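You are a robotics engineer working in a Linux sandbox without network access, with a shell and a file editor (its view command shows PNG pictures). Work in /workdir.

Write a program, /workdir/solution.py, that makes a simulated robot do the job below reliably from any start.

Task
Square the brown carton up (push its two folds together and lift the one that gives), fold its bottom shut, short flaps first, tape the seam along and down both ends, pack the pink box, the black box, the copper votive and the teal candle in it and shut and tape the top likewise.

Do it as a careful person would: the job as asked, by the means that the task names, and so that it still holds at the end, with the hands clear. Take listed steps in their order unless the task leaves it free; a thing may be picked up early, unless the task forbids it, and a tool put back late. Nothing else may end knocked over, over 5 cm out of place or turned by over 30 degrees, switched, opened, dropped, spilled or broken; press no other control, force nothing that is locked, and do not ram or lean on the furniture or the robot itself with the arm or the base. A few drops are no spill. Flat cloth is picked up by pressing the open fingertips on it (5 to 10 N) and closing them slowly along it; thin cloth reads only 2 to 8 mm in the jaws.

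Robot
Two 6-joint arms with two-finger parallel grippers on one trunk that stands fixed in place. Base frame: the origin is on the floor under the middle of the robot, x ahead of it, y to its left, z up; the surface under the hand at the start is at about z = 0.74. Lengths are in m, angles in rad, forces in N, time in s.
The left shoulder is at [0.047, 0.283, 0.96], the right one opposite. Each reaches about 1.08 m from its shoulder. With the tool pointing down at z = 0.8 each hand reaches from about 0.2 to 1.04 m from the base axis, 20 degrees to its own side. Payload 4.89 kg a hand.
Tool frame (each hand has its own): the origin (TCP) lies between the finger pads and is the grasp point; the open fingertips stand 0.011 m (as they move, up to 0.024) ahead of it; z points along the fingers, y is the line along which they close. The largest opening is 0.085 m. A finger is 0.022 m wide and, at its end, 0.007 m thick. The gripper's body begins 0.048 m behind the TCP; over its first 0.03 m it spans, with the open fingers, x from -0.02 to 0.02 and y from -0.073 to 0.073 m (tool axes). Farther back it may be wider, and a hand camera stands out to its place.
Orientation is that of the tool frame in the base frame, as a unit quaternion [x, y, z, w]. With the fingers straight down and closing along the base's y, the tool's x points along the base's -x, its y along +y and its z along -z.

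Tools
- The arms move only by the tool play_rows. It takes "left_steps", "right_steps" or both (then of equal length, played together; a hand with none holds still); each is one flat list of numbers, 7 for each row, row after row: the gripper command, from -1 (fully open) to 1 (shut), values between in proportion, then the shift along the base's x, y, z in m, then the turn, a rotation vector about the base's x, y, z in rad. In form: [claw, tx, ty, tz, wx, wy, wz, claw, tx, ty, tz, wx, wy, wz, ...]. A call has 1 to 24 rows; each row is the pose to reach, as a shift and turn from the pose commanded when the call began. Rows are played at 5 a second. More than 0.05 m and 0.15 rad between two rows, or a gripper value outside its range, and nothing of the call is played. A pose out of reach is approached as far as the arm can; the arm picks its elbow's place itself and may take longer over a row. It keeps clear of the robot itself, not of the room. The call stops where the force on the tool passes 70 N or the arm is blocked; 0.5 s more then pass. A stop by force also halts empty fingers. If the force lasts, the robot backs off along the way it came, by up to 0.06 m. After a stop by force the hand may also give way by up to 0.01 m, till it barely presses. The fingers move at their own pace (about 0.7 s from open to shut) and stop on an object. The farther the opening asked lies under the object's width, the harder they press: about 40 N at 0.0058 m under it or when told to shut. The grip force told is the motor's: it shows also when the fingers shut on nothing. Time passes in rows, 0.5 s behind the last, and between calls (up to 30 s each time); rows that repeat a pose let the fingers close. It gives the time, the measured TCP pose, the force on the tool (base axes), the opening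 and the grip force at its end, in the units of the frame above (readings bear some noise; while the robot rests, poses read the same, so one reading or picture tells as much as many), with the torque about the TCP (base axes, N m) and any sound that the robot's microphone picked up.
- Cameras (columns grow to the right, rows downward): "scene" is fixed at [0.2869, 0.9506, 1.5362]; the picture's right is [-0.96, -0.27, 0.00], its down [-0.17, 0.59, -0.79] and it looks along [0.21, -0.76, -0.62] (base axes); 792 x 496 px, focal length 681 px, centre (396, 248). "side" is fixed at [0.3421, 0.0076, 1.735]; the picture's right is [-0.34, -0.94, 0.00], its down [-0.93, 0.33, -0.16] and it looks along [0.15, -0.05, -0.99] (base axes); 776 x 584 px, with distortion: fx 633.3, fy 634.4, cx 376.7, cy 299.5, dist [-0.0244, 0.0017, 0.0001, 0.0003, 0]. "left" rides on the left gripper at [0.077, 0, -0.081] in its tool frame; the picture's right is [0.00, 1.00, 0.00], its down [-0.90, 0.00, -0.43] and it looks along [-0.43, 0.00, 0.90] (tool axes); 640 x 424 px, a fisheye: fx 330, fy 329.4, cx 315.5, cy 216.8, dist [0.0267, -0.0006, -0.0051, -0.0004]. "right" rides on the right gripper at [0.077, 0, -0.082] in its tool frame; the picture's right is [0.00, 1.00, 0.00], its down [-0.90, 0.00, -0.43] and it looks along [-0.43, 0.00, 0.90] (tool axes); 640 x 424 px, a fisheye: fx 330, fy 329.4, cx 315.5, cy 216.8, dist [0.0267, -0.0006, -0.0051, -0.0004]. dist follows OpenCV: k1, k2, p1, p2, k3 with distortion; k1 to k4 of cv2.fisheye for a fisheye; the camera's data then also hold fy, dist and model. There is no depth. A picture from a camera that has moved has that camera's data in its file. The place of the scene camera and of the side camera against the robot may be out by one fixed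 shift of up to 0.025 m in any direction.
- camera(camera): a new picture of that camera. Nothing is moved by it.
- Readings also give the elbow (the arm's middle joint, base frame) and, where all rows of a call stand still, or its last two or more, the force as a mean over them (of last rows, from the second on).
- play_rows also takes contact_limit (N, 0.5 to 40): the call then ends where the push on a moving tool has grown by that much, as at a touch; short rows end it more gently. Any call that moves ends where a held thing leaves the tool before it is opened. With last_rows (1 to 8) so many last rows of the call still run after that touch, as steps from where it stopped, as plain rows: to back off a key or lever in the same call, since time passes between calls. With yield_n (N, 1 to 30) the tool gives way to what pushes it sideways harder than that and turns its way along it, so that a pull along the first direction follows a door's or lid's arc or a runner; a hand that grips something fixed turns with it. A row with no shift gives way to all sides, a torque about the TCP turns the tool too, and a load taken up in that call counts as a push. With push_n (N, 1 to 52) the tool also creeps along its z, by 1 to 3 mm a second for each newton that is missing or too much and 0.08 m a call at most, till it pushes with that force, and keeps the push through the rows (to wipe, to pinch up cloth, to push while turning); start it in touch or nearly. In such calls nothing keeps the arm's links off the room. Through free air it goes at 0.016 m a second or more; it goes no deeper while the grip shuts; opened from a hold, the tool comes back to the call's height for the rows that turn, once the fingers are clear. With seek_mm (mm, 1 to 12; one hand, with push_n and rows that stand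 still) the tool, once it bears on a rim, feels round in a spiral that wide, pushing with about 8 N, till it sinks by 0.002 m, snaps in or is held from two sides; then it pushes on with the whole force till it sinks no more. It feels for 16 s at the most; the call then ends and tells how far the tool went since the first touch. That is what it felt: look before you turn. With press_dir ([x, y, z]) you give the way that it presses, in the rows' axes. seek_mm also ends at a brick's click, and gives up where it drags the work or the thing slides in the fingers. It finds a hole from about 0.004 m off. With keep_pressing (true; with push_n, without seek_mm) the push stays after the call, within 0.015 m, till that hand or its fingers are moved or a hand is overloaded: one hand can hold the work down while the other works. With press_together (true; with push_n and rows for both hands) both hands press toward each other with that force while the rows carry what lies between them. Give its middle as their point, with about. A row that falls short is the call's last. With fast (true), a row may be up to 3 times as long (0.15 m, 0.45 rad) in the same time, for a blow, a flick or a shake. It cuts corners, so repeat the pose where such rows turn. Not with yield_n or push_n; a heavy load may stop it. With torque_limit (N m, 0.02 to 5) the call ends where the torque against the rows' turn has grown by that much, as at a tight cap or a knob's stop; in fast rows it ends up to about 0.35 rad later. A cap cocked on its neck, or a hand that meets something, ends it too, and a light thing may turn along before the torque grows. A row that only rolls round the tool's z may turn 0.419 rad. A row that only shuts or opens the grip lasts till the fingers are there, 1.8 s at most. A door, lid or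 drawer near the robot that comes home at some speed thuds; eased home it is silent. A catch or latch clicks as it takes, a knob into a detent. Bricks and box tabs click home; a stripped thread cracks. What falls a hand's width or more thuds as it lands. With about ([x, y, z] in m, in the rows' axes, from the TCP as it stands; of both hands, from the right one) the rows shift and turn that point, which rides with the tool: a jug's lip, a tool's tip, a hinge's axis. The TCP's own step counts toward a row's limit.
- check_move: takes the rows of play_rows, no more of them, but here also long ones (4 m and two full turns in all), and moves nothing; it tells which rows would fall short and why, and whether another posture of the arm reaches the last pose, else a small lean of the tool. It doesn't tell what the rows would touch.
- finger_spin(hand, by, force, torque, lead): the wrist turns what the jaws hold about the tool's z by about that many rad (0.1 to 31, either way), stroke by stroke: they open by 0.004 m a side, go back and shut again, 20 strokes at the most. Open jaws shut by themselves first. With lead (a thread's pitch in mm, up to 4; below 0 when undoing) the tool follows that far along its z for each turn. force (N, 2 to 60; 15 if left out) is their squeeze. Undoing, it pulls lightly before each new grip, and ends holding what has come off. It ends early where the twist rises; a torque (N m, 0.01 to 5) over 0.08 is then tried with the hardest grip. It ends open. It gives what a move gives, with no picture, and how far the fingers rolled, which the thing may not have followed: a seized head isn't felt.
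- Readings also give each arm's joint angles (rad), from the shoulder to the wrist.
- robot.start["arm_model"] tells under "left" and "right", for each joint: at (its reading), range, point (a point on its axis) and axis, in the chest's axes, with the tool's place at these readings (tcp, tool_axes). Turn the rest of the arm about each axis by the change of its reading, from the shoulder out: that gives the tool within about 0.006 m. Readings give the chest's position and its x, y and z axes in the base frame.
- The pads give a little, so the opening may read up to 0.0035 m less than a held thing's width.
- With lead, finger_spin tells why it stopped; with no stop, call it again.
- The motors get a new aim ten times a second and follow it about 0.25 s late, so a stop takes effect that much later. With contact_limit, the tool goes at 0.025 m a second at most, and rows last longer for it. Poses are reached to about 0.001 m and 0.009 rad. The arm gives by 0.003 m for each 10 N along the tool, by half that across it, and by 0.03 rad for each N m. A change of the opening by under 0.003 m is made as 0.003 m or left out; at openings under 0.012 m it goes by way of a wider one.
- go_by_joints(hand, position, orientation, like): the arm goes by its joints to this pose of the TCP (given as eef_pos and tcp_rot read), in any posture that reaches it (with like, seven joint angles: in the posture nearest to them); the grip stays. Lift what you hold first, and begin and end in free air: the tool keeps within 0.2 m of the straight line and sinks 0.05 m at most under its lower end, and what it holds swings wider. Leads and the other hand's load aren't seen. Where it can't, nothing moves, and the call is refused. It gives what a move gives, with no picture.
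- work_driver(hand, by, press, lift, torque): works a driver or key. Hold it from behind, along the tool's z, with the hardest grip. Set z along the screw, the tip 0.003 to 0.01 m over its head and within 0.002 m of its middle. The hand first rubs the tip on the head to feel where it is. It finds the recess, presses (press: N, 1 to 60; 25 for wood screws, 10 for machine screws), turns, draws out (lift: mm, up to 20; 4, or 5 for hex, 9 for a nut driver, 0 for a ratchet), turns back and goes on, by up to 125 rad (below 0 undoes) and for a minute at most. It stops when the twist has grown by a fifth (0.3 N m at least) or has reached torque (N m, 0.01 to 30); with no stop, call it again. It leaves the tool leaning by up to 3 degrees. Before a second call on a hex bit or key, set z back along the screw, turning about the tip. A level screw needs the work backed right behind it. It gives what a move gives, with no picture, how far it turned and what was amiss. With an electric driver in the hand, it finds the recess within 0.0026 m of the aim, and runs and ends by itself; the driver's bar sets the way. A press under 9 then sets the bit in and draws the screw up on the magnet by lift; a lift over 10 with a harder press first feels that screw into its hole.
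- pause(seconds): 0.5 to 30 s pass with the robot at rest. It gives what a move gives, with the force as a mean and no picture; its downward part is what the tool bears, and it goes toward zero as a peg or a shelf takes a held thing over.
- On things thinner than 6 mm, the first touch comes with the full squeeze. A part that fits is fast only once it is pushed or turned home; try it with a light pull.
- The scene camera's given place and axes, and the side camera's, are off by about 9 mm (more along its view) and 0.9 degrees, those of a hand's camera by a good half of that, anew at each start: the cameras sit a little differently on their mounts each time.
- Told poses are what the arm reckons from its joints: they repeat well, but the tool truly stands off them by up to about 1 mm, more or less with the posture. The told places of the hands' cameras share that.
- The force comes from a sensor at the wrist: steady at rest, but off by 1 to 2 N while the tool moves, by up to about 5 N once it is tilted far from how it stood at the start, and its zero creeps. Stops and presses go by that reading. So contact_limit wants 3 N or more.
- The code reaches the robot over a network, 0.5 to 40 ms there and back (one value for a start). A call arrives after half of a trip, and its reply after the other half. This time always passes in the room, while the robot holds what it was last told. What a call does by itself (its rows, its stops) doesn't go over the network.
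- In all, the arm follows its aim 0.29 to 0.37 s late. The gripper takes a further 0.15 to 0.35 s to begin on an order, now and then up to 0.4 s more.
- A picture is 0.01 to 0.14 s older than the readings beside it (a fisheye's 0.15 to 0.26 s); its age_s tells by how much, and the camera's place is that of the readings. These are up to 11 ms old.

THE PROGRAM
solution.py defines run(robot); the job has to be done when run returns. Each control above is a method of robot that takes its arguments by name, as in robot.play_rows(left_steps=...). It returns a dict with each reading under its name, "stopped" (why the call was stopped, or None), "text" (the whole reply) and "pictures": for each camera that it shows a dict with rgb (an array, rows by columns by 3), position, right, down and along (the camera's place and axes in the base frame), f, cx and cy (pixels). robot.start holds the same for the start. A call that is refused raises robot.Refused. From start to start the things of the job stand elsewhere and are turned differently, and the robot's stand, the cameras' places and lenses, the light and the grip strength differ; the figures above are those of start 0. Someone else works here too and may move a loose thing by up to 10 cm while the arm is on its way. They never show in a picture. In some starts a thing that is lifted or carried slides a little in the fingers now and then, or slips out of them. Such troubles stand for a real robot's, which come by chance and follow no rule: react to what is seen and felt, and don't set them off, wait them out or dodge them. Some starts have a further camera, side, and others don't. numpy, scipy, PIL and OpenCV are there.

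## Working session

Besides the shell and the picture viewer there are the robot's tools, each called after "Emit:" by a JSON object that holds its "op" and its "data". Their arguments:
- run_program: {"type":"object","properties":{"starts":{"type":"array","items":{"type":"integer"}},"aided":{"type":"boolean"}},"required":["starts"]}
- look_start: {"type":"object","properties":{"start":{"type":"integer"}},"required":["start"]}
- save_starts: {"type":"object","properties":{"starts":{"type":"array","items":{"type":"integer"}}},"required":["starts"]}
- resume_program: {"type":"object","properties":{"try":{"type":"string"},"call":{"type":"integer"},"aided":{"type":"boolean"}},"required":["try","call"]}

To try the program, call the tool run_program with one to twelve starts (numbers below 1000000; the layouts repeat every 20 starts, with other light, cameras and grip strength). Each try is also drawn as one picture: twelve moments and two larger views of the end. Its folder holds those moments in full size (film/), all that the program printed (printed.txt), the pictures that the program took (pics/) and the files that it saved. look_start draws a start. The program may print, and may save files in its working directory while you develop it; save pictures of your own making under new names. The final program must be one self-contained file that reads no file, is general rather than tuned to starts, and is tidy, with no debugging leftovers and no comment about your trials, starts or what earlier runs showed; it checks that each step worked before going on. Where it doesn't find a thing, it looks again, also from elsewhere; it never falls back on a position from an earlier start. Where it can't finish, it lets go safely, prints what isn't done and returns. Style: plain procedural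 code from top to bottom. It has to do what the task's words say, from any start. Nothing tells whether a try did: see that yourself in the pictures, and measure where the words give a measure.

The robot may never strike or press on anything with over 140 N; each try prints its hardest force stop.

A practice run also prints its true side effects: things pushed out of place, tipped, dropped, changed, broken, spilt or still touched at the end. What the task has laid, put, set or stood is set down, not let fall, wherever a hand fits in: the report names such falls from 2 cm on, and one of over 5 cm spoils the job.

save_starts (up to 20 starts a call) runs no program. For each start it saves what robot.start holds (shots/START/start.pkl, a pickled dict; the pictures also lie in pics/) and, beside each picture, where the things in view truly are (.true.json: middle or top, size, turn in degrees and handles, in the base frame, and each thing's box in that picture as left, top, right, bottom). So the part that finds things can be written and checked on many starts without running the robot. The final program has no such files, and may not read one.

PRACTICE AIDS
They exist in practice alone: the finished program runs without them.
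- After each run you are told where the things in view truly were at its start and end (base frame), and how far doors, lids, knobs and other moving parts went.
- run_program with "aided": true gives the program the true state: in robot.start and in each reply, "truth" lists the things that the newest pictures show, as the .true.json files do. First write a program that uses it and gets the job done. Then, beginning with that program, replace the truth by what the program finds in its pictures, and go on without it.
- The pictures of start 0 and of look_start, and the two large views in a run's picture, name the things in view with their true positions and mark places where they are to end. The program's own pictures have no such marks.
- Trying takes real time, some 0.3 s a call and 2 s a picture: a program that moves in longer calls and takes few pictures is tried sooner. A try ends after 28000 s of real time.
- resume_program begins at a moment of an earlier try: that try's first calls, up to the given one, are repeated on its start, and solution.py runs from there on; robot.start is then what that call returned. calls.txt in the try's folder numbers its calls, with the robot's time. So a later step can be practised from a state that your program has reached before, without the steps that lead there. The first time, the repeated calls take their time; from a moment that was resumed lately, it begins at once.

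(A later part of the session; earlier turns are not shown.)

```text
truly, parts that move: brown carton left bottom flap turns from 90 (shut) to 0 (open) degrees: 0 at the start, -0.1 to 91.4 on the way, 89.7 at the end; brown carton front bottom flap turns from 90 (shut) to 0 (open) degrees: 0 at the start, 0 to 90.3 on the way, 90 at the end; brown carton right top flap turns from 90 (shut) to 0 (open) degrees: -0 at the start, -46.2 to 90.2 on the way, 89.9 at the end; brown carton back top flap turns from 90 (shut) to 0 (open) degrees: 0 at the start, -44.8 to 90.3 on the way, 90.2 at the end; video lamp switch slides from 0 (shut) to 8 (open) mm: 8 at the start, 8 to 8 on the way, 8 at the end; brown carton back bottom flap turns from 90 (shut) to 0 (open) degrees: 0 at the start, 0 to 90.3 on the way, 90 at the end; brown carton left wall turns from 90 (shut) to 0 (open) degrees: 2 at the start, 2 to 135 on the way, 87.6 at the end; brown carton right bottom flap turns from 90 (shut) to 0 (open) degrees: -0 at the start, -0.1 to 91.8 on the way, 89.7 at the end
done 9 t=748

start 815: the program ran to its end; ended at 798 s after 345 calls; force stops 0; side effects: none; picture: runs/084_start815/film.png
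truly, at the start (base frame, m): brown carton middle [0.403, 0.229, 0.742], turned -91.0 degrees; pink box middle [0.578, -0.094, 0.763], turned -27.0 degrees; brown carton inside top [0.358, 0.23, 0.823], turned -91.0 degrees; black box middle [0.695, -0.196, 0.757], turned 104.0 degrees; copper votive middle [0.32, -0.105, 0.771], turned 125.0 degrees; teal candle middle [0.37, -0.248, 0.773], turned 125.0 degrees; red tape gun middle [0.52, 0.464, 0.769], turned 17.0 degrees; brown carton left top flap middle [0.49, 0.253, 0.748], turned to 0.0 degrees (shut 90.0, open 0.0); brown carton front top flap middle [0.494, 0.228, 0.742], turned to 0.0 degrees (shut 90.0, open 0.0); brown carton right top flap middle [0.488, 0.043, 0.745], turned to -0.0 degrees (shut 90.0, open 0.0); video lamp switch middle [0.7, -0.452, 1.033], slid to 0.008 (shut 0.0, open 0.008); brown carton back top flap middle [0.492, 0.068, 0.751], turned to 0.0 degrees (shut 90.0, open 0.0); brown carton left wall middle [0.403, 0.254, 0.748], turned to 2.0 degrees (shut 90.0, open 0.0); brown carton right wall middle [0.4, 0.044, 0.745], turned to 2.0 degrees (shut 90.0, open 0.0); brown carton back wall middle [0.4, 0.069, 0.751], turned to 178.0 degrees (shut 90.0, open 0.0); carton leaflet middle [0.794, 0.087, 0.873], turned -80.0 degrees
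truly, at the end (base frame, m): brown carton middle [0.415, 0.071, 0.792], turned 10.0 degrees; pink box middle [0.465, 0.026, 0.77], turned 100.0 degrees; brown carton inside top [0.429, -0.01, 0.748], turned 10.0 degrees; black box middle [0.403, -0.043, 0.764], turned -80.0 degrees; copper votive middle [0.48, -0.046, 0.778], turned 41.0 degrees; teal candle middle [0.389, 0.03, 0.78], turned -136.0 degrees; brown carton front top flap middle [0.422, 0.031, 0.843], turned to 90.2 degrees (shut 90.0, open 0.0); brown carton back top flap middle [0.442, -0.049, 0.843], turned to 90.2 degrees (shut 90.0, open 0.0); brown carton left top flap middle [0.366, -0.019, 0.839], turned to 89.9 degrees (shut 90.0, open 0.0); brown carton right top flap middle [0.497, 0.0, 0.839], turned to 89.9 degrees (shut 90.0, open 0.0); brown carton back wall middle [0.449, -0.089, 0.792], turned to 92.4 degrees (shut 90.0, open 0.0); brown carton left wall middle [0.327, -0.028, 0.792], turned to 87.6 degrees (shut 90.0, open 0.0); brown carton right wall middle [0.537, 0.009, 0.792], turned to 87.6 degrees (shut 90.0, open 0.0); brown carton left bottom flap middle [0.366, -0.019, 0.745], turned to 89.7 degrees (shut 90.0, open 0.0); brown carton front bottom flap middle [0.422, 0.031, 0.742], turned to 90.0 degrees (shut 90.0, open 0.0); brown carton back bottom flap middle [0.442, -0.049, 0.742], turned to 90.0 degrees (shut 90.0, open 0.0)
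truly, parts that move: brown carton left top flap turns from 90 (shut) to 0 (open) degrees: 0 at the start, -46.2 to 90.2 on the way, 89.9 at the end; brown carton front top flap turns from 90 (shut) to 0 (open) degrees: 0 at the start, -45.8 to 90.3 on the way, 90.2 at the end; brown carton right top flap turns from 90 (shut) to 0 (open) degrees: -0 at the start, -45.3 to 90 on the way, 89.9 at the end; video lamp switch slides from 0 (shut) to 8 (open) mm: 8 at the start, 8 to 8 on the way, 8 at the end; brown carton back top flap turns from 90 (shut) to 0 (open) degrees: 0 at the start, -45.3 to 90.2 on the way, 90.2 at the end; brown carton left wall turns from 90 (shut) to 0 (open) degrees: 2 at the start, 2 to 135 on the way, 87.6 at the end; brown carton right wall turns from 90 (shut) to 0 (open) degrees: 2 at the start, 2 to 90.1 on the way, 87.6 at the end; brown carton back wall turns from 90 (shut) to 0 (open) degrees: 178 at the start, 45 to 178 on the way, 92.4 at the end
done 9 t=797

start 816: the program ran to its end; ended at 755 s after 336 calls; force stops 0; side effects: none; picture: runs/084_start816/film.png
truly, at the start (base frame, m): brown carton middle [0.325, 0.148, 0.742], turned -88.0 degrees; pink box middle [0.375, -0.142, 0.763], turned 1.0 degrees; brown carton inside top [0.28, 0.146, 0.823], turned -88.0 degrees; black box middle [0.619, -0.202, 0.757], turned 116.0 degrees; copper votive middle [0.273, -0.183, 0.771], turned 13.0 degrees; teal candle middle [0.407, -0.251, 0.773], turned -139.0 degrees; carton leaflet middle [0.711, 0.165, 0.873], turned -83.0 degrees; video lamp switch middle [0.65, -0.502, 1.033], slid to 0.008 (shut 0.0, open 0.008); brown carton back top flap middle [0.422, -0.009, 0.751], turned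 to 0.0 degrees (shut 90.0, open 0.0); red tape gun middle [0.41, 0.378, 0.769], turned 9.0 degrees; brown carton back wall middle [0.331, -0.012, 0.751], turned to 178.0 degrees (shut 90.0, open 0.0); brown carton left top flap middle [0.411, 0.176, 0.748], turned to 0.0 degrees (shut 90.0, open 0.0); brown carton front top flap middle [0.416, 0.151, 0.742], turned to 0.0 degrees (shut 90.0, open 0.0)
truly, at the end (base frame, m): brown carton middle [0.355, 0.053, 0.792], turned 13.0 degrees; pink box middle [0.406, 0.011, 0.77], turned 104.0 degrees; brown carton inside top [0.373, -0.026, 0.748], turned 13.0 degrees; black box middle [0.351, -0.063, 0.764], turned 104.0 degrees; copper votive middle [0.426, -0.061, 0.778], turned -172.0 degrees; teal candle middle [0.33, 0.012, 0.78], turned -34.0 degrees; brown carton front top flap middle [0.364, 0.014, 0.843], turned to 90.2 degrees (shut 90.0, open 0.0); brown carton back top flap middle [0.389, -0.065, 0.843], turned to 90.2 degrees (shut 90.0, open 0.0); brown carton left top flap middle [0.312, -0.039, 0.839], turned to 89.9 degrees (shut 90.0, open 0.0); brown carton right top flap middle [0.441, -0.012, 0.839], turned to 89.9 degrees (shut 90.0, open 0.0); brown carton back wall middle [0.399, -0.104, 0.792], turned to 92.4 degrees (shut 90.0, open 0.0); brown carton left wall middle [0.273, -0.05, 0.792], turned to 87.6 degrees (shut 90.0, open 0.0); brown carton right wall middle [0.481, -0.001, 0.792], turned to 87.6 degrees (shut 90.0, open 0.0); brown carton left bottom flap middle [0.312, -0.039, 0.745], turned to 89.7 degrees (shut 90.0, open 0.0); brown carton front bottom flap middle [0.364, 0.014, 0.742], turned to 90.0 degrees (shut 90.0, open 0.0); brown carton back bottom flap middle [0.389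, -0.065, 0.742], turned to 90.0 degrees (shut 90.0, open 0.0)
truly, parts that move: video lamp switch slides from 0 (shut) to 8 (open) mm: 8 at the start, 8 to 8 on the way, 8 at the end; brown carton back top flap turns from 90 (shut) to 0 (open) degrees: 0 at the start, -44 to 90.3 on the way, 90.2 at the end; brown carton back wall turns from 90 (shut) to 0 (open) degrees: 178 at the start, 45 to 178 on the way, 92.4 at the end; brown carton left top flap turns from 90 (shut) to 0 (open) degrees: 0 at the start, -43.1 to 91 on the way, 89.9 at the end; brown carton front top flap turns from 90 (shut) to 0 (open) degrees: 0 at the start, -46.3 to 90.3 on the way, 90.2 at the end; brown carton back bottom flap turns from 90 (shut) to 0 (open) degrees: 0 at the start, 0 to 90.3 on the way, 90 at the end; brown carton left wall turns from 90 (shut) to 0 (open) degrees: 2 at the start, 2 to 135 on the way, 87.6 at the end; brown carton front bottom flap turns from 90 (shut) to 0 (open) degrees: 0 at the start, 0 to 90.3 on the way, 90 at the end
done 9 t=754

start 817: the program ran to its end; ended at 914 s after 423 calls; force stops 0; side effects: none; picture: runs/084_start817/film.png
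truly, at the start (base frame, m): brown carton middle [0.572, 0.183, 0.742], turned -89.0 degrees; pink box middle [0.569, -0.149, 0.763], turned -9.0 degrees; brown carton inside top [0.527, 0.182, 0.823], turned -89.0 degrees; black box middle [0.55, -0.246, 0.757], turned -49.0 degrees; copper votive middle [0.395, -0.101, 0.771], turned 59.0 degrees; teal candle middle [0.367, -0.264, 0.773], turned 177.0 degrees; video lamp switch middle [0.75, -0.502, 1.033], slid to 0.008 (shut 0.0, open 0.008); red tape gun middle [0.547, 0.402, 0.769], turned 5.0 degrees; brown carton left wall middle [0.571, 0.209, 0.748], turned to 2.0 degrees (shut 90.0, open 0.0); brown carton left bottom flap middle [0.484, 0.207, 0.748], turned to 0.0 degrees (shut 90.0, open 0.0); brown carton left top flap middle [0.659, 0.21, 0.748], turned to 0.0 degrees (shut 90.0, open 0.0); brown carton front bottom flap middle [0.48, 0.181, 0.742], turned to 0.0 degrees (shut 90.0, open 0.0); brown carton front top flap middle [0.663, 0.185, 0.742], turned to 0.0 degrees (shut 90.0, open 0.0); carton leaflet middle [0.851, -0.006, 0.873], turned -92.0 degrees; brown carton right top flap middle [0.663, 0.0, 0.745], turned to -0.0 degrees (shut 90.0, open 0.0); brown carton right wall middle [0.576, -0.002, 0.745], turned to 2.0 degrees (shut 90.0, open 0.0)
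truly, at the end (base frame, m): brown carton middle [0.49, 0.161, 0.792], turned 18.0 degrees; pink box middle [0.545, 0.124, 0.77], turned -71.0 degrees; brown carton inside top [0.516, 0.084, 0.748], turned 18.0 degrees; black box middle [0.497, 0.045, 0.764], turned -70.0 degrees; copper votive middle [0.572, 0.053, 0.778], turned -44.0 degrees; teal candle middle [0.469, 0.116, 0.78], turned -75.0 degrees; brown carton front top flap middle [0.503, 0.123, 0.843], turned to 90.0 degrees (shut 90.0, open 0.0); brown carton left top flap middle [0.456, 0.065, 0.839], turned to 89.7 degrees (shut 90.0, open 0.0); brown carton back top flap middle [0.535, 0.047, 0.843], turned to 90.0 degrees (shut 90.0, open 0.0); brown carton right top flap middle [0.582, 0.104, 0.839], turned to 89.7 degrees (shut 90.0, open 0.0); brown carton left wall middle [0.417, 0.051, 0.792], turned to 87.6 degrees (shut 90.0, open 0.0); brown carton back wall middle [0.548, 0.008, 0.792], turned to 92.4 degrees (shut 90.0, open 0.0); brown carton right wall middle [0.62, 0.118, 0.792], turned to 87.6 degrees (shut 90.0, open 0.0); brown carton left bottom flap middle [0.456, 0.065, 0.745], turned to 89.7 degrees (shut 90.0, open 0.0); brown carton front bottom flap middle [0.503, 0.123, 0.742], turned to 90.0 degrees (shut 90.0, open 0.0); brown carton back bottom flap middle [0.535, 0.047, 0.742], turned to 90.0 degrees (shut 90.0, open 0.0)
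truly, parts that move: video lamp switch slides from 0 (shut) to 8 (open) mm: 8 at the start, 8 to 8 on the way, 8 at the end; brown carton left wall turns from 90 (shut) to 0 (open) degrees: 2 at the start, 2 to 135 on the way, 87.6 at the end; brown carton left bottom flap turns from 90 (shut) to 0 (open) degrees: 0 at the start, -0.2 to 93 on the way, 89.7 at the end; brown carton left top flap turns from 90 (shut) to 0 (open) degrees: 0 at the start, -45.5 to 90 on the way, 89.7 at the end; brown carton front bottom flap turns from 90 (shut) to 0 (open) degrees: 0 at the start, 0 to 90.3 on the way, 90 at the end; brown carton front top flap turns from 90 (shut) to 0 (open) degrees: 0 at the start, -44.9 to 90.3 on the way, 90 at the end; brown carton right top flap turns from 90 (shut) to 0 (open) degrees: -0 at the start, -46.2 to 90 on the way, 89.7 at the end; brown carton right wall turns from 90 (shut) to 0 (open) degrees: 2 at the start, 2 to 90.2 on the way, 87.6 at the end
done 9 t=913

start 818: the program ran to its end; ended at 747 s after 282 calls; force stops 0; side effects: none; picture: runs/084_start818/film.png
truly, at the start (base frame, m): brown carton middle [0.44, 0.158, 0.742], turned -69.0 degrees; pink box middle [0.475, -0.168, 0.763], turned -79.0 degrees; brown carton inside top [0.399, 0.142, 0.823], turned -69.0 degrees; black box middle [0.586, -0.229, 0.757], turned -179.0 degrees; copper votive middle [0.335, -0.186, 0.771], turned -73.0 degrees; teal candle middle [0.393, -0.284, 0.773], turned 137.0 degrees; brown carton left top flap middle [0.513, 0.213, 0.748], turned to 0.0 degrees (shut 90.0, open 0.0); brown carton front top flap middle [0.525, 0.191, 0.742], turned to 0.0 degrees (shut 90.0, open 0.0); brown carton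 left wall middle [0.431, 0.182, 0.748], turned to 2.0 degrees (shut 90.0, open 0.0); brown carton back top flap middle [0.583, 0.042, 0.751], turned to 0.0 degrees (shut 90.0, open 0.0); brown carton back wall middle [0.498, 0.009, 0.751], turned to 178.0 degrees (shut 90.0, open 0.0); brown carton left bottom flap middle [0.35, 0.151, 0.748], turned to 0.0 degrees (shut 90.0, open 0.0); video lamp switch middle [0.75, -0.502, 1.033], slid to 0.008 (shut 0.0, open 0.008); red tape gun middle [0.553, 0.401, 0.769], turned -13.0 degrees; brown carton front bottom flap middle [0.355, 0.126, 0.742], turned to 0.0 degrees (shut 90.0, open 0.0); brown carton back bottom flap middle [0.412, -0.024, 0.751], turned to 0.0 degrees (shut 90.0, open 0.0)
truly, at the end (base frame, m): brown carton middle [0.428, 0.116, 0.793], turned 14.0 degrees; pink box middle [0.48, 0.074, 0.77], turned 104.0 degrees; brown carton inside top [0.447, 0.037, 0.748], turned 14.0 degrees; black box middle [0.424, -0.001, 0.764], turned 104.0 degrees; copper votive middle [0.39, -0.112, 0.771], turned -71.0 degrees; teal candle middle [0.389, -0.276, 0.773], turned -44.0 degrees; brown carton back top flap middle [0.477, -0.055, 0.881], turned to -20.9 degrees (shut 90.0, open 0.0); brown carton left top flap middle [0.333, 0.008, 0.877], turned to -20.3 degrees (shut 90.0, open 0.0); brown carton back wall middle [0.473, -0.041, 0.792], turned to 92.3 degrees (shut 90.0, open 0.0); brown carton left wall middle [0.347, 0.012, 0.793], turned to 87.7 degrees (shut 90.0, open 0.0); brown carton back bottom flap middle [0.463, -0.002, 0.742], turned to 90.1 degrees (shut 90.0, open 0.0); brown carton left bottom flap middle [0.386, 0.023, 0.746], turned to 89.8 degrees (shut 90.0, open 0.0); brown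 carton right top flap middle [0.568, 0.067, 0.877], turned to -20.6 degrees (shut 90.0, open 0.0); brown carton front top flap middle [0.424, 0.129, 0.882], turned to -19.9 degrees (shut 90.0, open 0.0); brown carton right wall middle [0.554, 0.063, 0.793], turned to 87.7 degrees (shut 90.0, open 0.0); brown carton right bottom flap middle [0.515, 0.052, 0.746], turned to 89.8 degrees (shut 90.0, open 0.0)
truly, parts that move: brown carton left top flap turns from 90 (shut) to 0 (open) degrees: 0 at the start, -45.1 to 0.3 on the way, -20.3 at the end; brown carton front top flap turns from 90 (shut) to 0 (open) degrees: 0 at the start, -44.5 to 2.5 on the way, -19.9 at the end; brown carton left wall turns from 90 (shut) to 0 (open) degrees: 2 at the start, 2 to 135 on the way, 87.7 at the end; brown carton back top flap turns from 90 (shut) to 0 (open) degrees: 0 at the start, -46.9 to 1.8 on the way, -20.9 at the end; brown carton back wall turns from 90 (shut) to 0 (open) degrees: 178 at the start, 45 to 178 on the way, 92.3 at the end; brown carton left bottom flap turns from 90 (shut) to 0 (open) degrees: 0 at the start, -0.5 to 92.8 on the way, 89.8 at the end; video lamp switch slides from 0 (shut) to 8 (open) mm: 8 at the start, 8 to 8 on the way, 8 at the end; brown carton front bottom flap turns from 90 (shut) to 0 (open) degrees: 0 at the start, 0 to 90.4 on the way, 89.9 at the end
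FAILED 7 pack the goods Stuck('the copper votive could not be packed') t=740

start 819: the program ran to its end; ended at 849 s after 361 calls; force stops 0; side effects: none; picture: runs/084_start819/film.png
truly, at the start (base frame, m): brown carton middle [0.451, 0.196, 0.742], turned -104.0 degrees; pink box middle [0.318, -0.22, 0.763], turned -24.0 degrees; brown carton inside top [0.408, 0.207, 0.823], turned -104.0 degrees; black box middle [0.38, -0.109, 0.757], turned 137.0 degrees; copper votive middle [0.465, -0.112, 0.771], turned 2.0 degrees; teal candle middle [0.546, -0.142, 0.773], turned -37.0 degrees; red tape gun middle [0.431, 0.429, 0.769], turned 1.0 degrees; video lamp switch middle [0.65, -0.452, 1.033], slid to 0.008 (shut 0.0, open 0.008); brown carton left top flap middle [0.542, 0.199, 0.748], turned to 0.0 degrees (shut 90.0, open 0.0); brown carton left wall middle [0.457, 0.221, 0.748], turned to 2.0 degrees (shut 90.0, open 0.0); carton leaflet middle [0.736, 0.15, 0.873], turned -82.0 degrees; brown carton front top flap middle [0.54, 0.174, 0.742], turned to 0.0 degrees (shut 90.0, open 0.0); brown carton back top flap middle [0.5, 0.019, 0.751], turned to 0.0 degrees (shut 90.0, open 0.0); brown carton right top flap middle [0.49, -0.005, 0.745], turned to -0.0 degrees (shut 90.0, open 0.0); brown carton left bottom flap middle [0.373, 0.242, 0.748], turned to 0.0 degrees (shut 90.0, open 0.0); brown carton front bottom flap middle [0.363, 0.219, 0.742], turned to 0.0 degrees (shut 90.0, open 0.0)
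truly, at the end (base frame, m): brown carton middle [0.379, 0.057, 0.792], turned 14.0 degrees; pink box middle [0.431, 0.017, 0.77], turned 105.0 degrees; brown carton inside top [0.399, -0.022, 0.748], turned 14.0 degrees; black box middle [0.377, -0.061, 0.764], turned -75.0 degrees; copper votive middle [0.454, -0.058, 0.778], turned -47.0 degrees; teal candle middle [0.353, 0.017, 0.78], turned 158.0 degrees; brown carton front top flap middle [0.389, 0.018, 0.843], turned to 90.2 degrees (shut 90.0, open 0.0); brown carton back top flap middle [0.416, -0.06, 0.843], turned to 90.2 degrees (shut 90.0, open 0.0); brown carton left top flap middle [0.338, -0.036, 0.839], turned to 89.9 degrees (shut 90.0, open 0.0); brown carton right top flap middle [0.467, -0.006, 0.839], turned to 89.9 degrees (shut 90.0, open 0.0); brown carton back wall middle [0.426, -0.1, 0.792], turned to 92.4 degrees (shut 90.0, open 0.0); brown carton left wall middle [0.299, -0.048, 0.792], turned to 87.6 degrees (shut 90.0, open 0.0); brown carton right wall middle [0.506, 0.005, 0.792], turned to 87.6 degrees (shut 90.0, open 0.0); brown carton left bottom flap middle [0.338, -0.036, 0.745], turned to 89.7 degrees (shut 90.0, open 0.0); brown carton front bottom flap middle [0.389, 0.018, 0.742], turned to 90.0 degrees (shut 90.0, open 0.0); brown carton back bottom flap middle [0.416, -0.06, 0.742], turned to 90.0 degrees (shut 90.0, open 0.0)
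truly, parts that move: video lamp switch slides from 0 (shut) to 8 (open) mm: 8 at the start, 8 to 8 on the way, 8 at the end; brown carton left top flap turns from 90 (shut) to 0 (open) degrees: 0 at the start, -45.9 to 90.9 on the way, 89.9 at the end; brown carton left wall turns from 90 (shut) to 0 (open) degrees: 2 at the start, 2 to 135 on the way, 87.6 at the end; brown carton front top flap turns from 90 (shut) to 0 (open) degrees: 0 at the start, -44.2 to 90.3 on the way, 90.2 at the end; brown carton back top flap turns from 90 (shut) to 0 (open) degrees: 0 at the start, -46.6 to 90.3 on the way, 90.2 at the end; brown carton right top flap turns from 90 (shut) to 0 (open) degrees: -0 at the start, -46.3 to 90 on the way, 89.9 at the end; brown carton left bottom flap turns from 90 (shut) to 0 (open) degrees: 0 at the start, -0.3 to 92.4 on the way, 89.7 at the end; brown carton front bottom flap turns from 90 (shut) to 0 (open) degrees: 0 at the start, 0 to 90.3 on the way, 90 at the end
done 9 t=848

start 823: the program ran to its end; ended at 910 s after 353 calls; force stops 0; side effects: none; picture: runs/084_start823/film.png
truly, at the start (base frame, m): brown carton middle [0.78, 0.169, 0.742], turned -106.0 degrees; pink box middle [0.733, -0.266, 0.763], turned -21.0 degrees; brown carton inside top [0.737, 0.182, 0.823], turned -106.0 degrees; black box middle [0.557, -0.133, 0.757], turned 46.0 degrees; copper votive middle [0.558, 0.082, 0.771], turned 176.0 degrees; teal candle middle [0.467, 0.052, 0.773], turned 100.0 degrees; brown carton right bottom flap middle [0.644, 0.016, 0.745], turned to -0.0 degrees (shut 90.0, open 0.0); brown carton right wall middle [0.728, -0.008, 0.745], turned to 2.0 degrees (shut 90.0, open 0.0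); brown carton back bottom flap middle [0.647, 0.042, 0.751], turned to 0.0 degrees (shut 90.0, open 0.0); brown carton back wall middle [0.735, 0.016, 0.751], turned to 178.0 degrees (shut 90.0, open 0.0); brown carton left bottom flap middle [0.703, 0.218, 0.748], turned to 0.0 degrees (shut 90.0, open 0.0); brown carton right top flap middle [0.811, -0.033, 0.745], turned to -0.0 degrees (shut 90.0, open 0.0); brown carton front bottom flap middle [0.692, 0.195, 0.742], turned to 0.0 degrees (shut 90.0, open 0.0); brown carton back top flap middle [0.822, -0.01, 0.751], turned to 0.0 degrees (shut 90.0, open 0.0); brown carton left wall middle [0.787, 0.193, 0.748], turned to 2.0 degrees (shut 90.0, open 0.0); video lamp middle [0.418, -0.489, 0.513], turned 45.0 degrees
truly, at the end (base frame, m): brown carton middle [0.529, 0.112, 0.793], turned 18.0 degrees; pink box middle [0.584, 0.075, 0.77], turned -72.0 degrees; brown carton inside top [0.555, 0.035, 0.748], turned 18.0 degrees; black box middle [0.534, -0.003, 0.764], turned -72.0 degrees; copper votive middle [0.747, -0.369, 0.771], turned -4.0 degrees; teal candle middle [0.689, -0.17, 0.773], turned 100.0 degrees; brown carton back top flap middle [0.591, -0.055, 0.881], turned to -21.3 degrees (shut 90.0, open 0.0); brown carton back wall middle [0.586, -0.041, 0.792], turned to 92.3 degrees (shut 90.0, open 0.0); brown carton right top flap middle [0.673, 0.075, 0.877], turned to -21.1 degrees (shut 90.0, open 0.0); brown carton right wall middle [0.659, 0.069, 0.792], turned to 87.7 degrees (shut 90.0, open 0.0); carton leaflet middle [0.974, -0.113, 0.873], turned -129.0 degrees; brown carton back bottom flap middle [0.573, -0.002, 0.742], turned to 90.0 degrees (shut 90.0, open 0.0); brown carton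 left top flap middle [0.443, -0.003, 0.877], turned to -19.9 degrees (shut 90.0, open 0.0); brown carton right bottom flap middle [0.621, 0.055, 0.746], turned to 89.7 degrees (shut 90.0, open 0.0); video lamp switch middle [0.529, -0.461, 1.033], slid to 0.008 (shut 0.0, open 0.008); brown carton left wall middle [0.456, 0.002, 0.792], turned to 87.7 degrees (shut 90.0, open 0.0)
truly, parts that move: brown carton right bottom flap turns from 90 (shut) to 0 (open) degrees: -0 at the start, -1.7 to 93.4 on the way, 89.7 at the end; brown carton right wall turns from 90 (shut) to 0 (open) degrees: 2 at the start, 2 to 90.3 on the way, 87.7 at the end; brown carton back bottom flap turns from 90 (shut) to 0 (open) degrees: 0 at the start, 0 to 90.3 on the way, 90 at the end; brown carton back wall turns from 90 (shut) to 0 (open) degrees: 178 at the start, 45 to 178 on the way, 92.3 at the end; brown carton left bottom flap turns from 90 (shut) to 0 (open) degrees: 0 at the start, -0.4 to 92.7 on the way, 89.7 at the end; brown carton right top flap turns from 90 (shut) to 0 (open) degrees: -0 at the start, -47.2 to -0 on the way, -21.1 at the end; brown carton front bottom flap turns from 90 (shut) to 0 (open) degrees: 0 at the start, 0 to 90.3 on the way, 89.9 at the end; brown carton back top flap turns from 90 (shut) to 0 (open) degrees: 0 at the start, -47.7 to 4 on the way, -21.3 at the end
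FAILED 7 pack the goods Stuck('the copper votive could not be packed') t=902

start 829: the program ran to its end; ended at 914 s after 397 calls; force stops 0; side effects: none; picture: runs/084_start829/film.png
truly, at the start (base frame, m): pink box middle [0.447, -0.234, 0.763], turned 43.0 degrees; brown carton inside top [0.717, 0.124, 0.823], turned -131.0 degrees; black box middle [0.359, -0.173, 0.757], turned 36.0 degrees; copper votive middle [0.423, -0.068, 0.771], turned -89.0 degrees; teal candle middle [0.382, 0.084, 0.773], turned -75.0 degrees; carton leaflet middle [0.744, -0.262, 0.873], turned -139.0 degrees; brown carton right top flap middle [0.695, -0.103, 0.745], turned to -0.0 degrees (shut 90.0, open 0.0); brown carton back top flap middle [0.715, -0.086, 0.751], turned to 0.0 degrees (shut 90.0, open 0.0); brown carton right wall middle [0.629, -0.046, 0.745], turned to 2.0 degrees (shut 90.0, open 0.0); brown carton back wall middle [0.646, -0.026, 0.751], turned to 178.0 degrees (shut 90.0, open 0.0); brown carton left bottom flap middle [0.701, 0.171, 0.748], turned to 0.0 degrees (shut 90.0, open 0.0); brown carton front bottom flap middle [0.682, 0.154, 0.742], turned to 0.0 degrees (shut 90.0, open 0.0); brown carton right bottom flap middle [0.563, 0.012, 0.745], turned to -0.0 degrees (shut 90.0, open 0.0); brown carton back bottom flap middle [0.577, 0.034, 0.751], turned to 0.0 degrees (shut 90.0, open 0.0); brown carton left wall middle [0.767, 0.113, 0.748], turned to 2.0 degrees (shut 90.0, open 0.0); red tape gun middle [0.87, 0.254, 0.769], turned -45.0 degrees
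truly, at the end (base frame, m): brown carton middle [0.441, 0.035, 0.792], turned 5.0 degrees; pink box middle [0.485, -0.013, 0.77], turned 95.0 degrees; brown carton inside top [0.449, -0.046, 0.748], turned 5.0 degrees; black box middle [0.419, -0.079, 0.764], turned -84.0 degrees; copper votive middle [0.495, -0.09, 0.778], turned -69.0 degrees; teal candle middle [0.41, -0.001, 0.78], turned -39.0 degrees; brown carton front top flap middle [0.445, -0.005, 0.843], turned to 90.1 degrees (shut 90.0, open 0.0); brown carton back top flap middle [0.459, -0.086, 0.843], turned to 90.2 degrees (shut 90.0, open 0.0); brown carton left top flap middle [0.386, -0.05, 0.839], turned to 89.9 degrees (shut 90.0, open 0.0); brown carton right top flap middle [0.518, -0.041, 0.839], turned to 89.9 degrees (shut 90.0, open 0.0); brown carton back wall middle [0.462, -0.127, 0.792], turned to 92.4 degrees (shut 90.0, open 0.0); brown carton left wall middle [0.345, -0.056, 0.792], turned to 87.6 degrees (shut 90.0, open 0.0); brown carton right wall middle [0.558, -0.036, 0.792], turned to 87.6 degrees (shut 90.0, open 0.0); video lamp switch middle [0.387, -0.532, 1.033], slid to 0.008 (shut 0.0, open 0.008); brown carton left bottom flap middle [0.386, -0.05, 0.745], turned to 89.7 degrees (shut 90.0, open 0.0); brown carton front bottom flap middle [0.445, -0.005, 0.742], turned to 90.0 degrees (shut 90.0, open 0.0)
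truly, parts that move: brown carton right top flap turns from 90 (shut) to 0 (open) degrees: -0 at the start, -45.7 to 90 on the way, 89.9 at the end; brown carton back top flap turns from 90 (shut) to 0 (open) degrees: 0 at the start, -47.3 to 90.3 on the way, 90.2 at the end; brown carton right wall turns from 90 (shut) to 0 (open) degrees: 2 at the start, 2 to 135 on the way, 87.6 at the end; brown carton back wall turns from 90 (shut) to 0 (open) degrees: 178 at the start, 45 to 178 on the way, 92.4 at the end; brown carton left bottom flap turns from 90 (shut) to 0 (open) degrees: 0 at the start, -0.3 to 92.4 on the way, 89.7 at the end; brown carton front bottom flap turns from 90 (shut) to 0 (open) degrees: 0 at the start, 0 to 90.3 on the way, 90 at the end; brown carton right bottom flap turns from 90 (shut) to 0 (open) degrees: -0 at the start, -0.5 to 93.1 on the way, 89.7 at the end; brown carton back bottom flap turns from 90 (shut) to 0 (open) degrees: 0 at the start, 0 to 90.3 on the way, 90 at the end
done 9 t=913

start 834: the program ran to its end; ended at 772 s after 330 calls; force stops 0; side effects: none; picture: runs/084_start834/film.png
truly, at the start (base frame, m): brown carton middle [0.675, 0.117, 0.742], turned -135.0 degrees; pink box middle [0.568, -0.214, 0.763], turned -57.0 degrees; brown carton inside top [0.644, 0.148, 0.823], turned -135.0 degrees; black box middle [0.488, -0.14, 0.757], turned 107.0 degrees; copper votive middle [0.32, -0.065, 0.771], turned 135.0 degrees; teal candle middle [0.359, 0.041, 0.773], turned 142.0 degrees; brown carton right top flap middle [0.606, -0.076, 0.745], turned to -0.0 degrees (shut 90.0, open 0.0); brown carton back top flap middle [0.627, -0.061, 0.751], turned to 0.0 degrees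 (shut 90.0, open 0.0); brown carton left bottom flap middle [0.631, 0.196, 0.748], turned to 0.0 degrees (shut 90.0, open 0.0); brown carton right wall middle [0.544, -0.014, 0.745], turned to 2.0 degrees (shut 90.0, open 0.0); brown carton back wall middle [0.562, 0.003, 0.751], turned to 178.0 degrees (shut 90.0, open 0.0); brown carton front bottom flap middle [0.611, 0.181, 0.742], turned to 0.0 degrees (shut 90.0, open 0.0); brown carton right bottom flap middle [0.483, 0.048, 0.745], turned to -0.0 degrees (shut 90.0, open 0.0); brown carton left wall middle [0.693, 0.134, 0.748], turned to 2.0 degrees (shut 90.0, open 0.0); red tape gun middle [0.829, 0.265, 0.769], turned -35.0 degrees; brown carton back bottom flap middle [0.498, 0.068, 0.751], turned to 0.0 degrees (shut 90.0, open 0.0)
truly, at the end (base frame, m): brown carton middle [0.534, 0.114, 0.792], turned 15.0 degrees; pink box middle [0.586, 0.072, 0.77], turned 105.0 degrees; brown carton inside top [0.555, 0.035, 0.748], turned 15.0 degrees; black box middle [0.532, -0.004, 0.764], turned -75.0 degrees; copper votive middle [0.609, -0.001, 0.778], turned 30.0 degrees; teal candle middle [0.51, 0.072, 0.78], turned 82.0 degrees; brown carton front top flap middle [0.544, 0.075, 0.843], turned to 90.2 degrees (shut 90.0, open 0.0); brown carton back top flap middle [0.572, -0.003, 0.843], turned to 90.2 degrees (shut 90.0, open 0.0); brown carton left top flap middle [0.494, 0.02, 0.839], turned to 89.9 degrees (shut 90.0, open 0.0); brown carton right top flap middle [0.622, 0.052, 0.839], turned to 89.9 degrees (shut 90.0, open 0.0); brown carton left wall middle [0.455, 0.008, 0.792], turned to 87.6 degrees (shut 90.0, open 0.0); brown carton back wall middle [0.582, -0.042, 0.792], turned to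 92.4 degrees (shut 90.0, open 0.0); brown carton right wall middle [0.661, 0.064, 0.792], turned to 87.6 degrees (shut 90.0, open 0.0); brown carton left bottom flap middle [0.494, 0.02, 0.745], turned to 89.7 degrees (shut 90.0, open 0.0); brown carton front bottom flap middle [0.544, 0.075, 0.742], turned to 90.0 degrees (shut 90.0, open 0.0); brown carton back bottom flap middle [0.572, -0.003, 0.742], turned to 90.0 degrees (shut 90.0, open 0.0)
truly, parts that move: brown carton right top flap turns from 90 (shut) to 0 (open) degrees: -0 at the start, -46.5 to 90 on the way, 89.9 at the end; brown carton back top flap turns from 90 (shut) to 0 (open) degrees: 0 at the start, -43.2 to 90.3 on the way, 90.2 at the end; brown carton left bottom flap turns from 90 (shut) to 0 (open) degrees: 0 at the start, 0 to 92.8 on the way, 89.7 at the end; brown carton right wall turns from 90 (shut) to 0 (open) degrees: 2 at the start, 2 to 90.2 on the way, 87.6 at the end; brown carton back wall turns from 90 (shut) to 0 (open) degrees: 178 at the start, 45 to 178 on the way, 92.4 at the end; brown carton front bottom flap turns from 90 (shut) to 0 (open) degrees: 0 at the start, 0 to 90.3 on the way, 90 at the end; brown carton right bottom flap turns from 90 (shut) to 0 (open) degrees: -0 at the start, -0.6 to 93 on the way, 89.7 at the end; brown carton left wall turns from 90 (shut) to 0 (open) degrees: 2 at the start, 2 to 135 on the way, 87.6 at the end
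done 9 t=772

start 839: the program ran to its end; ended at 830 s after 360 calls; force stops 0; side effects: none; picture: runs/084_start839/film.png
truly, at the start (base frame, m): brown carton middle [0.451, 0.196, 0.742], turned -104.0 degrees; pink box middle [0.318, -0.22, 0.763], turned -24.0 degrees; brown carton inside top [0.408, 0.207, 0.823], turned -104.0 degrees; black box middle [0.38, -0.109, 0.757], turned 137.0 degrees; copper votive middle [0.465, -0.112, 0.771], turned 2.0 degrees; teal candle middle [0.546, -0.142, 0.773], turned -37.0 degrees; red tape gun middle [0.431, 0.429, 0.769], turned 1.0 degrees; video lamp switch middle [0.65, -0.452, 1.033], slid to 0.008 (shut 0.0, open 0.008); brown carton left wall middle [0.457, 0.221, 0.748], turned to 2.0 degrees (shut 90.0, open 0.0); brown carton left top flap middle [0.542, 0.199, 0.748], turned to 0.0 degrees (shut 90.0, open 0.0); brown carton front top flap middle [0.54, 0.174, 0.742], turned to 0.0 degrees (shut 90.0, open 0.0); brown carton left bottom flap middle [0.373, 0.242, 0.748], turned to 0.0 degrees (shut 90.0, open 0.0); brown carton back top flap middle [0.5, 0.019, 0.751], turned to 0.0 degrees (shut 90.0, open 0.0); carton leaflet middle [0.736, 0.15, 0.873], turned -82.0 degrees; brown carton front bottom flap middle [0.363, 0.219, 0.742], turned to 0.0 degrees (shut 90.0, open 0.0); brown carton right wall middle [0.405, 0.017, 0.745], turned to 2.0 degrees (shut 90.0, open 0.0)
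truly, at the end (base frame, m): brown carton middle [0.375, 0.055, 0.792], turned 15.0 degrees; pink box middle [0.428, 0.014, 0.77], turned 105.0 degrees; brown carton inside top [0.396, -0.024, 0.748], turned 15.0 degrees; black box middle [0.374, -0.061, 0.764], turned 105.0 degrees; copper votive middle [0.45, -0.06, 0.778], turned -44.0 degrees; teal candle middle [0.352, 0.012, 0.78], turned 83.0 degrees; brown carton front top flap middle [0.385, 0.016, 0.843], turned to 90.0 degrees (shut 90.0, open 0.0); brown carton back top flap middle [0.412, -0.062, 0.843], turned to 90.0 degrees (shut 90.0, open 0.0); brown carton left top flap middle [0.334, -0.038, 0.839], turned to 89.7 degrees (shut 90.0, open 0.0); brown carton right top flap middle [0.463, -0.008, 0.839], turned to 89.7 degrees (shut 90.0, open 0.0); brown carton back wall middle [0.422, -0.102, 0.792], turned to 92.4 degrees (shut 90.0, open 0.0); brown carton left wall middle [0.295, -0.05, 0.792], turned to 87.6 degrees (shut 90.0, open 0.0); brown carton right wall middle [0.502, 0.004, 0.792], turned to 87.6 degrees (shut 90.0, open 0.0); brown carton left bottom flap middle [0.334, -0.039, 0.745], turned to 89.7 degrees (shut 90.0, open 0.0); brown carton front bottom flap middle [0.385, 0.016, 0.742], turned to 90.0 degrees (shut 90.0, open 0.0); brown carton back bottom flap middle [0.412, -0.062, 0.742], turned to 90.0 degrees (shut 90.0, open 0.0)
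truly, parts that move: video lamp switch slides from 0 (shut) to 8 (open) mm: 8 at the start, 8 to 8 on the way, 8 at the end; brown carton left wall turns from 90 (shut) to 0 (open) degrees: 2 at the start, 2 to 135 on the way, 87.6 at the end; brown carton left top flap turns from 90 (shut) to 0 (open) degrees: 0 at the start, -44.1 to 90.4 on the way, 89.7 at the end; brown carton front top flap turns from 90 (shut) to 0 (open) degrees: 0 at the start, -44.4 to 90.3 on the way, 90 at the end; brown carton left bottom flap turns from 90 (shut) to 0 (open) degrees: 0 at the start, -0.1 to 92.1 on the way, 89.7 at the end; brown carton back top flap turns from 90 (shut) to 0 (open) degrees: 0 at the start, -46.3 to 90.1 on the way, 90 at the end; brown carton front bottom flap turns from 90 (shut) to 0 (open) degrees: 0 at the start, 0 to 90.3 on the way, 90 at the end; brown carton right wall turns from 90 (shut) to 0 (open) degrees: 2 at the start, 2 to 90.3 on the way, 87.6 at the end
done 9 t=829
```

```bash
cd /workdir && ./ev 084
```

```text
812 {4: 1, 9: 1} 480 s7 LEFT
813 {4: 1, 9: 1} 
814 {4: 1, 9: 1} 450 s7 set down 0.003
815 {4: 1, 9: 1} 
816 {4: 1, 9: 1} 
817 {4: 1, 9: 1} 80 s1 LEFT; 80 s1 THUD; 594 s7 LEFT; 719 s9 LEFT; 732 s9 drag (0.539 0.269 0.820 | 59.2
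818 {4: 1} 739 s7 Traceback (most recent call la
819 {4: 1, 9: 1} 560 s7 LEFT; 588 s7 set down 0.006
823 {4: 1} 112 s1 LEFT; 622 s7 LEFT; 901 s7 Traceback (most recent call la
829 {4: 1, 9: 1} 
834 {4: 1, 9: 1} 
839 {4: 1, 9: 1} 
```

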